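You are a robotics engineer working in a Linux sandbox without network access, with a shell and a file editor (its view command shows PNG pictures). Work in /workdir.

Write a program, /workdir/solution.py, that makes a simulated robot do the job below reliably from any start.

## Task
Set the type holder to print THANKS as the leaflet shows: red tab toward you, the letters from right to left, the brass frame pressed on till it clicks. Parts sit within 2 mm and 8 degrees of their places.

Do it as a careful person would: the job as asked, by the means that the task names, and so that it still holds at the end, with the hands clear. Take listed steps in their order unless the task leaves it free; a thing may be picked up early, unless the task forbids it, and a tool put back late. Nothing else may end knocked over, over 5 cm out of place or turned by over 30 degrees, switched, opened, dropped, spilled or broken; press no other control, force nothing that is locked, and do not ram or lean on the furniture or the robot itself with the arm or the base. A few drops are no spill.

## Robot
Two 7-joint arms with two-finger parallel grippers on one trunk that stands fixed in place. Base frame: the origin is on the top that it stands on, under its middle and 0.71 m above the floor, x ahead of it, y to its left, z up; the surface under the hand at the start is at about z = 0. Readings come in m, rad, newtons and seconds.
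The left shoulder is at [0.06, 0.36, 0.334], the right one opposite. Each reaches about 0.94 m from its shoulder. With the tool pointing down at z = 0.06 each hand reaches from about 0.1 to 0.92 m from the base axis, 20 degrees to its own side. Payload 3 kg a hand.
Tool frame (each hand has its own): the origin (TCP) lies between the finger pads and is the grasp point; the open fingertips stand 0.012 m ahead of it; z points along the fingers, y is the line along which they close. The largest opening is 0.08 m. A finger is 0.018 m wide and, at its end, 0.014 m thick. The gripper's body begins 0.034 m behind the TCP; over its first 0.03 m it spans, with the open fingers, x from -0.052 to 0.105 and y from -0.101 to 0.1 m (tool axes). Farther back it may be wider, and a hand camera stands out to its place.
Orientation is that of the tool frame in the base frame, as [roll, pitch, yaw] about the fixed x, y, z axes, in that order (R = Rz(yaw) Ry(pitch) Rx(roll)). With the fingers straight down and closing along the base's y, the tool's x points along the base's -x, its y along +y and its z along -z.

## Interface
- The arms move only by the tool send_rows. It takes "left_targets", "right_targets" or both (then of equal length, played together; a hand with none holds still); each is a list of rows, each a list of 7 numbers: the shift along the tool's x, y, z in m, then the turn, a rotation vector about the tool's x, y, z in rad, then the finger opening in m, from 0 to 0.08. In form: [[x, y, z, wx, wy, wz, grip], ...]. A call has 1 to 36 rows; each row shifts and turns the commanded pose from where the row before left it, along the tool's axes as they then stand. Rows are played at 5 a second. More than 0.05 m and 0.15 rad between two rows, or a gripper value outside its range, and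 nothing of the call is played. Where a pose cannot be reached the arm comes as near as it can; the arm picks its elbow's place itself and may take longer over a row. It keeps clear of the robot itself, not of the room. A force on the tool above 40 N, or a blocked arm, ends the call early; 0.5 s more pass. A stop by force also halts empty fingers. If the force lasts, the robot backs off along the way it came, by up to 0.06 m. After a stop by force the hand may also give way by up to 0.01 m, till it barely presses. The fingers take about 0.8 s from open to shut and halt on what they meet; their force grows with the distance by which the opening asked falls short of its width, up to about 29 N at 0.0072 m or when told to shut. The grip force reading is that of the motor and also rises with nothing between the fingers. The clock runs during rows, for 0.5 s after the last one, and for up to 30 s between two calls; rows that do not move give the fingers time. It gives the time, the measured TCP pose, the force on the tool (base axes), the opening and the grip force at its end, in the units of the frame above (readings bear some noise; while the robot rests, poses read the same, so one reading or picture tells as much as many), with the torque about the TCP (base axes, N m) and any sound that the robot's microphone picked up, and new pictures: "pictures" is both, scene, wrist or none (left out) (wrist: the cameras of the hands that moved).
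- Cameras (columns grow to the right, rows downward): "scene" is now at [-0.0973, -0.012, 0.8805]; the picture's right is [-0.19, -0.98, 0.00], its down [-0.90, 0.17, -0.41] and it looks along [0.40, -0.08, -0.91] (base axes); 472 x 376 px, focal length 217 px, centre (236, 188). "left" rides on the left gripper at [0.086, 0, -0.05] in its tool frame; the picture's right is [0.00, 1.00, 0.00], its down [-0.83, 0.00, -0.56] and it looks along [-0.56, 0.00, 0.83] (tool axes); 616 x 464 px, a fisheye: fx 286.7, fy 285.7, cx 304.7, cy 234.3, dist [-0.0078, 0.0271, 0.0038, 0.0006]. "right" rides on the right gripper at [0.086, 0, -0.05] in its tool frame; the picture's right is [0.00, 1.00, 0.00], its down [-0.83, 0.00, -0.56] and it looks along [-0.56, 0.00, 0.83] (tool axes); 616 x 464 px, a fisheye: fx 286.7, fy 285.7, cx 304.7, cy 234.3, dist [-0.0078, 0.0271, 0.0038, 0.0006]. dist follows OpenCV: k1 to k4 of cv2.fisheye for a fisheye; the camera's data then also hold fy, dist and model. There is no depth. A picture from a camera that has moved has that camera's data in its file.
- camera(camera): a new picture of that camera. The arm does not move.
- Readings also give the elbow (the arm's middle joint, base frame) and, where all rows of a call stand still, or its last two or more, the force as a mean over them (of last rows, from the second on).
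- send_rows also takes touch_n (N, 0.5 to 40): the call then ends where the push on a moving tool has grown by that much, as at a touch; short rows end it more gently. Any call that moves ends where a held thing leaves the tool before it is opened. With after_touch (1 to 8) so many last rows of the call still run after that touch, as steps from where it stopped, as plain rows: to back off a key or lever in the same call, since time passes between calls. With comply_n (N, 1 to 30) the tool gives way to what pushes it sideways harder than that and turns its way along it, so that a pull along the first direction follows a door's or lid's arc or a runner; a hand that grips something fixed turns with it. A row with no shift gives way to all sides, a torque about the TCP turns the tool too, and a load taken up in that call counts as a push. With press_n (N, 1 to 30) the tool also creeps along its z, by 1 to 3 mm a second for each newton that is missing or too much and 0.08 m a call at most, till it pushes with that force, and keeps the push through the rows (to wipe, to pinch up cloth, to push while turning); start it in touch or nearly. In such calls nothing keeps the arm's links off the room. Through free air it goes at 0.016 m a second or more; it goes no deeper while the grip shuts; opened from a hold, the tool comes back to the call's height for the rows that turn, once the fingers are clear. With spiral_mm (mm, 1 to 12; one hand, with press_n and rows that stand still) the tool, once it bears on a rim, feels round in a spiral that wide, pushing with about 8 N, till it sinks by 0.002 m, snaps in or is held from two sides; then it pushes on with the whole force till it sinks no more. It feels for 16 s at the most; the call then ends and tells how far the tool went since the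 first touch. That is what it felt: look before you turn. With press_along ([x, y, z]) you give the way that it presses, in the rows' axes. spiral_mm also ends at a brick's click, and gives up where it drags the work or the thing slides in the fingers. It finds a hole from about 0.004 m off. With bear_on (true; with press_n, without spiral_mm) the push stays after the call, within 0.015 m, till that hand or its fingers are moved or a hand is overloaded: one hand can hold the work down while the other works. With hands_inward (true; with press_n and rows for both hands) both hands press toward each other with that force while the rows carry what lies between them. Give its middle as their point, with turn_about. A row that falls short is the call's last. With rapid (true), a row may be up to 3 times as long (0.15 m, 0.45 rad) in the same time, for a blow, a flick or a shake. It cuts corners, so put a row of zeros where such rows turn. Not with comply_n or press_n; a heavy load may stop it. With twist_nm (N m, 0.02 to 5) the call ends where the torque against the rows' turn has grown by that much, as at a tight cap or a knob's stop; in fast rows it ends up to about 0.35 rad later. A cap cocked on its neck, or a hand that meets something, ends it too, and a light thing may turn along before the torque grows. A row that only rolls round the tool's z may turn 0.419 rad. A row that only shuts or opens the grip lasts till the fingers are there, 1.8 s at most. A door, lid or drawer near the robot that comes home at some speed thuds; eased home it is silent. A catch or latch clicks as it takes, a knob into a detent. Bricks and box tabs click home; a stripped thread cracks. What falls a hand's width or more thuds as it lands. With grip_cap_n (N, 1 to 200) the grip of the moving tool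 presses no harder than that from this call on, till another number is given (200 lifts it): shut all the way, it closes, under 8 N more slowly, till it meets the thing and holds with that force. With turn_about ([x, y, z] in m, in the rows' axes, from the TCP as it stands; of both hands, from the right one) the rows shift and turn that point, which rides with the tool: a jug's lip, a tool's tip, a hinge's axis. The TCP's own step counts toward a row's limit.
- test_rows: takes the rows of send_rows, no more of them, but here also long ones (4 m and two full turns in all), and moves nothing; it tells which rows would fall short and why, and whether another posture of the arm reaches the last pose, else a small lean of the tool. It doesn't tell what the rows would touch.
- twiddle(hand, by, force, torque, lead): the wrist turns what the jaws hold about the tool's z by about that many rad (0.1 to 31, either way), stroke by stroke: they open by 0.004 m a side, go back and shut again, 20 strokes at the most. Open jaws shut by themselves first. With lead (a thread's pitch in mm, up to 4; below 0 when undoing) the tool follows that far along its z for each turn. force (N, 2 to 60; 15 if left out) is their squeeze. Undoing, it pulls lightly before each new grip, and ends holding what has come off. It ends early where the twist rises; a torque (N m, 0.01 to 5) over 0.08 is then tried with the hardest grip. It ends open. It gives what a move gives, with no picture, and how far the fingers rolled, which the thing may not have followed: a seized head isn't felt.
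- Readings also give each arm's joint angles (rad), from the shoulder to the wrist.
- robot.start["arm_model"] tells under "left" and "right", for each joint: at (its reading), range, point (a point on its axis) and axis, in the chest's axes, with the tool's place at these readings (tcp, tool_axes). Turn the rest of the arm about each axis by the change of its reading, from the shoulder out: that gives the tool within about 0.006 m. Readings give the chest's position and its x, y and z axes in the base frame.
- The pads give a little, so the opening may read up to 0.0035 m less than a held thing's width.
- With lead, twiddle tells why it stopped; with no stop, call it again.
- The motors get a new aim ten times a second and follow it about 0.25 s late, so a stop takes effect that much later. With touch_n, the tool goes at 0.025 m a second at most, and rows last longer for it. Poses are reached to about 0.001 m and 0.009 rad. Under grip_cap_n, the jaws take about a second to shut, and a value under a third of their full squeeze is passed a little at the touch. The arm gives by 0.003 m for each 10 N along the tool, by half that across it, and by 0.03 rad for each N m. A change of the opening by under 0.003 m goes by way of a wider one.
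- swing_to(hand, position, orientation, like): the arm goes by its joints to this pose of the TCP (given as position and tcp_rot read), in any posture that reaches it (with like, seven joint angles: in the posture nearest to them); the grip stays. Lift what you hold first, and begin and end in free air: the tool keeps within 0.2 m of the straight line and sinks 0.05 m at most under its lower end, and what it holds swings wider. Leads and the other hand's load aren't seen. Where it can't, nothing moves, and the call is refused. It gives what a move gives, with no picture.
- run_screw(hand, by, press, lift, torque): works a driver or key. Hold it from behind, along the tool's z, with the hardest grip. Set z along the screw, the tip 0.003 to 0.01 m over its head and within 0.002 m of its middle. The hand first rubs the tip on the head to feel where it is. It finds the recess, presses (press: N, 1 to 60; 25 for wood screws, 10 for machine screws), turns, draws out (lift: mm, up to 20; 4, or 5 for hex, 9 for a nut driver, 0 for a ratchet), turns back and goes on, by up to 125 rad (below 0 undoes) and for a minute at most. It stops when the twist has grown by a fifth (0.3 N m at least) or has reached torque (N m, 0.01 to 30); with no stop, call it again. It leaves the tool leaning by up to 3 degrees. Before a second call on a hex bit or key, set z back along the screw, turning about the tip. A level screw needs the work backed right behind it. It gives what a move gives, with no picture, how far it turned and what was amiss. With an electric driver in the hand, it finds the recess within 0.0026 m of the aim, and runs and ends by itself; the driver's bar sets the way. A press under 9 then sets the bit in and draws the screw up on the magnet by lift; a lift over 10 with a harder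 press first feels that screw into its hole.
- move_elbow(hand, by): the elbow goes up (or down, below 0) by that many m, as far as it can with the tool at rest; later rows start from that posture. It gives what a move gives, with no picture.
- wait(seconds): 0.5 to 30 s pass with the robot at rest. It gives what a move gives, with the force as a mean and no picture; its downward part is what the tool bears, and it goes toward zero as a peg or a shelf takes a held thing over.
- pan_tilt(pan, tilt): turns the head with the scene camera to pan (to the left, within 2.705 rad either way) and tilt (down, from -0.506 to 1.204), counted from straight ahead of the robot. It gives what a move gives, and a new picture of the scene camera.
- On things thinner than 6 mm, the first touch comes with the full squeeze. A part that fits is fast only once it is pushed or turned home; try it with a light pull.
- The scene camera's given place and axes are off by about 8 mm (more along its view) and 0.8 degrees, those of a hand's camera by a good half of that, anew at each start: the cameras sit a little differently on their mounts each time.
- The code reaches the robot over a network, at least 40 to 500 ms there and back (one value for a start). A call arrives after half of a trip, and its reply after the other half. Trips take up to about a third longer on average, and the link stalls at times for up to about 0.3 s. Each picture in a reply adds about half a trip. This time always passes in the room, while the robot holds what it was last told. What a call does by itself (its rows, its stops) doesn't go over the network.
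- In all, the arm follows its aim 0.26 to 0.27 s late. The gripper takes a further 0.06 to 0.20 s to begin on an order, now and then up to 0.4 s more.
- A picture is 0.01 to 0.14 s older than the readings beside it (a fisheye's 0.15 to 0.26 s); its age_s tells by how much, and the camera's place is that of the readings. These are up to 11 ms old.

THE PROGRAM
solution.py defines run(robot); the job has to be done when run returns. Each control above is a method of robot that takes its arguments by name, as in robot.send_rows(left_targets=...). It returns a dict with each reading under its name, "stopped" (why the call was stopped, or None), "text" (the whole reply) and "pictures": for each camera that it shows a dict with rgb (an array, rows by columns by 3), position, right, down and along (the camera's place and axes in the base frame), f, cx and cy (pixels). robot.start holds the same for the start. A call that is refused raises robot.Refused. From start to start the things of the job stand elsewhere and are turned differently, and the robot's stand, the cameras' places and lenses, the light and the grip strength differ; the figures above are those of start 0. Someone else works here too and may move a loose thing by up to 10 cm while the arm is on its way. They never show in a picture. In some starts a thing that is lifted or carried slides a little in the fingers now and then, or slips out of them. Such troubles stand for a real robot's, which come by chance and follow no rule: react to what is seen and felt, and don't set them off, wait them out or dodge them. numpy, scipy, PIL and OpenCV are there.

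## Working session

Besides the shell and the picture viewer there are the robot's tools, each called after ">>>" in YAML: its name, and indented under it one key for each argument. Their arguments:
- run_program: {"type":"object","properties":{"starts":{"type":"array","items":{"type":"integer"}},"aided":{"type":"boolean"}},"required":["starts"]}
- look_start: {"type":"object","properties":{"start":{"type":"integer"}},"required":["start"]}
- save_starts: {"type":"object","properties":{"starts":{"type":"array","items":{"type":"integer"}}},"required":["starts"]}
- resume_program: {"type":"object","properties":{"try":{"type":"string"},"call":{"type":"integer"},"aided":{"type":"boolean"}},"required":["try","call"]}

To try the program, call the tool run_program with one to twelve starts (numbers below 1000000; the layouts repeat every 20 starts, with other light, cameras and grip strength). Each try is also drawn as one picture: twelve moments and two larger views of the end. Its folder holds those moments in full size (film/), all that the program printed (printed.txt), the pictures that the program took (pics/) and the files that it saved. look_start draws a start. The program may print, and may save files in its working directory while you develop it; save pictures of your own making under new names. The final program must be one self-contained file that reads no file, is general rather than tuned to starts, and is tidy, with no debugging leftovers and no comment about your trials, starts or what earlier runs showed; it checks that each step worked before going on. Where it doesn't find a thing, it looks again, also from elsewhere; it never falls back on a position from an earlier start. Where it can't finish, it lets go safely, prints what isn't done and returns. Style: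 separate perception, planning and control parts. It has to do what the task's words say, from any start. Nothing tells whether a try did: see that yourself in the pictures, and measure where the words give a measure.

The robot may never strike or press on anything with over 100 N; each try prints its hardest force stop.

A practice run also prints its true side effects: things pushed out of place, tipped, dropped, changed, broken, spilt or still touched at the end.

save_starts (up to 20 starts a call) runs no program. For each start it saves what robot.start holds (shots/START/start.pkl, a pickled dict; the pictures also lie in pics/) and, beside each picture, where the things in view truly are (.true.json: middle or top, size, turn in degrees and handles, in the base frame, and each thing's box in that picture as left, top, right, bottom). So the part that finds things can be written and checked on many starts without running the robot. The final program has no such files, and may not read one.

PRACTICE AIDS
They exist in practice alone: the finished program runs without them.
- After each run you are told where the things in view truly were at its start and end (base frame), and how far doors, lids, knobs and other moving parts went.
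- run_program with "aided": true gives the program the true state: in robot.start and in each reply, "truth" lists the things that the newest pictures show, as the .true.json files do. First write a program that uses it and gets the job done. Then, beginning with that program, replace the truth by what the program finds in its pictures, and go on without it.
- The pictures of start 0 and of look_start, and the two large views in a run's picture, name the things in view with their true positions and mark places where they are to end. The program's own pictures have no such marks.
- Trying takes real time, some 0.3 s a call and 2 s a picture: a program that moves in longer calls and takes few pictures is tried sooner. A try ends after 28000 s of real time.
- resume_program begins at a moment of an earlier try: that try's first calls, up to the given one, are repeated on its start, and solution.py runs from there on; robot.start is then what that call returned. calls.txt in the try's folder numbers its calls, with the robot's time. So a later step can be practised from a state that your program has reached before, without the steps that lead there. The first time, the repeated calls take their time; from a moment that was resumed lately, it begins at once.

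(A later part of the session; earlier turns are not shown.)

View /workdir/v/end059.png

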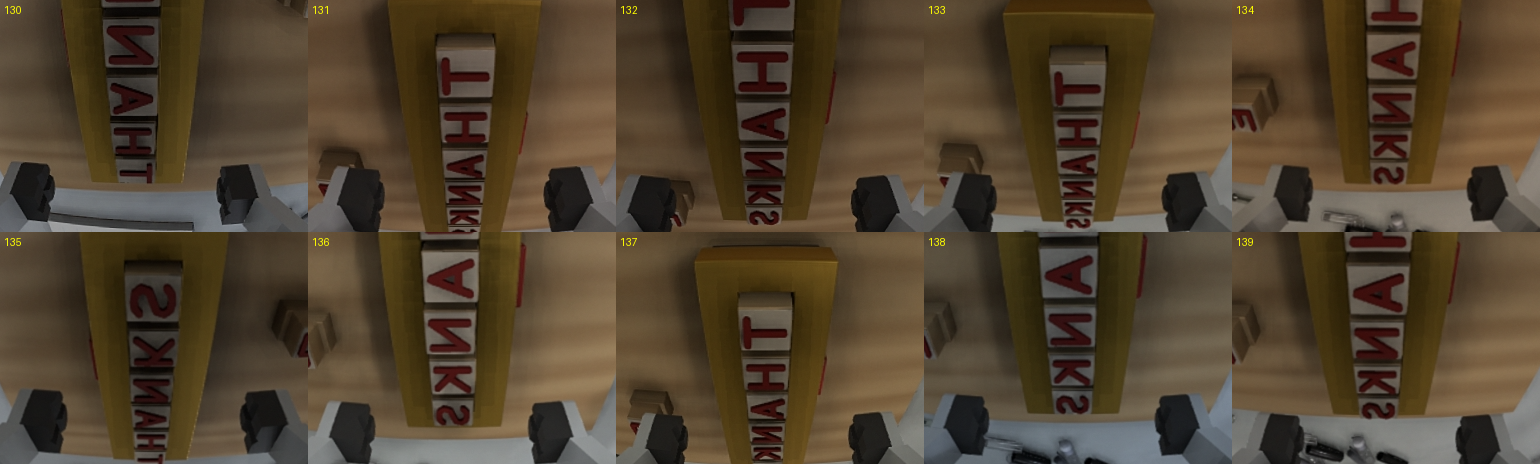

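```bash
cd /workdir; cmp solution.py final_059.py && echo "solution.py is the tested file"; wc -l solution.py; grep -n -i -E "truth|pickle|open\(|imwrite|\.save|debug|TODO|trial|earlier run|start [0-9]" solution.py; echo "-- prints"; grep -n "print(" solution.py; echo "-- comments"; grep -n -E "^\s*#" solution.py | grep -v "====="
```

```text
solution.py is the tested file
2363 solution.py
-- prints
2352:                print(f"Done: the holder is set for {WORD} and the frame is on.")
2355:                print(f"Looking again: {trouble}")
2359:        print(f"Not done: letters not set: {' '.join(missing) or 'none'}; the frame is not on.")
-- comments
21:# Geometry
132:# Models of the things
137:# Centre lines of the mirrored letters as seen from above, as x, y, x, y ... in mm.
326:# Perception: pictures
503:# Perception: fitting a model's edges to pictures
528:        # The outline of a raised letter is its foot on the near side, its top on the far.
628:# Perception: searching for things
630:# Level regions (x, y in mm) of each large thing: the cue that they should show, its weight,
631:# the outer box and the inner box that is left out.
756:            # A level holder stands on the table or on the board, which tells its height exactly.
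806:# Perception: heights from several views
838:    # A pixel shows one point only: keep those that are the best along most of their rays.
854:# Perception: letter blocks
890:    # The face of a lying block is often partly covered, which makes one letter look like another.
965:# Perception: the whole scene
1142:    # Only the tab tells the holder's ends apart, and the frame may hide it.
1198:    # The like edges of the pockets, and those of the frame, match each other and show as points in the air.
1207:# Perception: following a known thing in a single close view
1241:    # A slide toward the camera or away from it hardly shows, so it has to fit clearly better.
1257:# Planning: where an arm can go
1342:# Planning: room for the hand
1421:# Planning: grips
1428:# Heights in mm of the pads' middle over the top of the holder or the frame, and their costs.
1540:# Planning: moving a thing
1545:# How far a standing block may lean about its x and its y axis and still fall back.
1724:                # What the frame lies on has not been seen.
1802:# Control: one arm
1808:# Joint angles at the parking pose from which the elbow stays up on the way to the board.
1948:# Control: picking up and putting down
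2153:# The job: looking round
2155:# Camera places for a survey: ahead of and outward from the board's middle, height, and pitch.
2225:# The job: step by step
```

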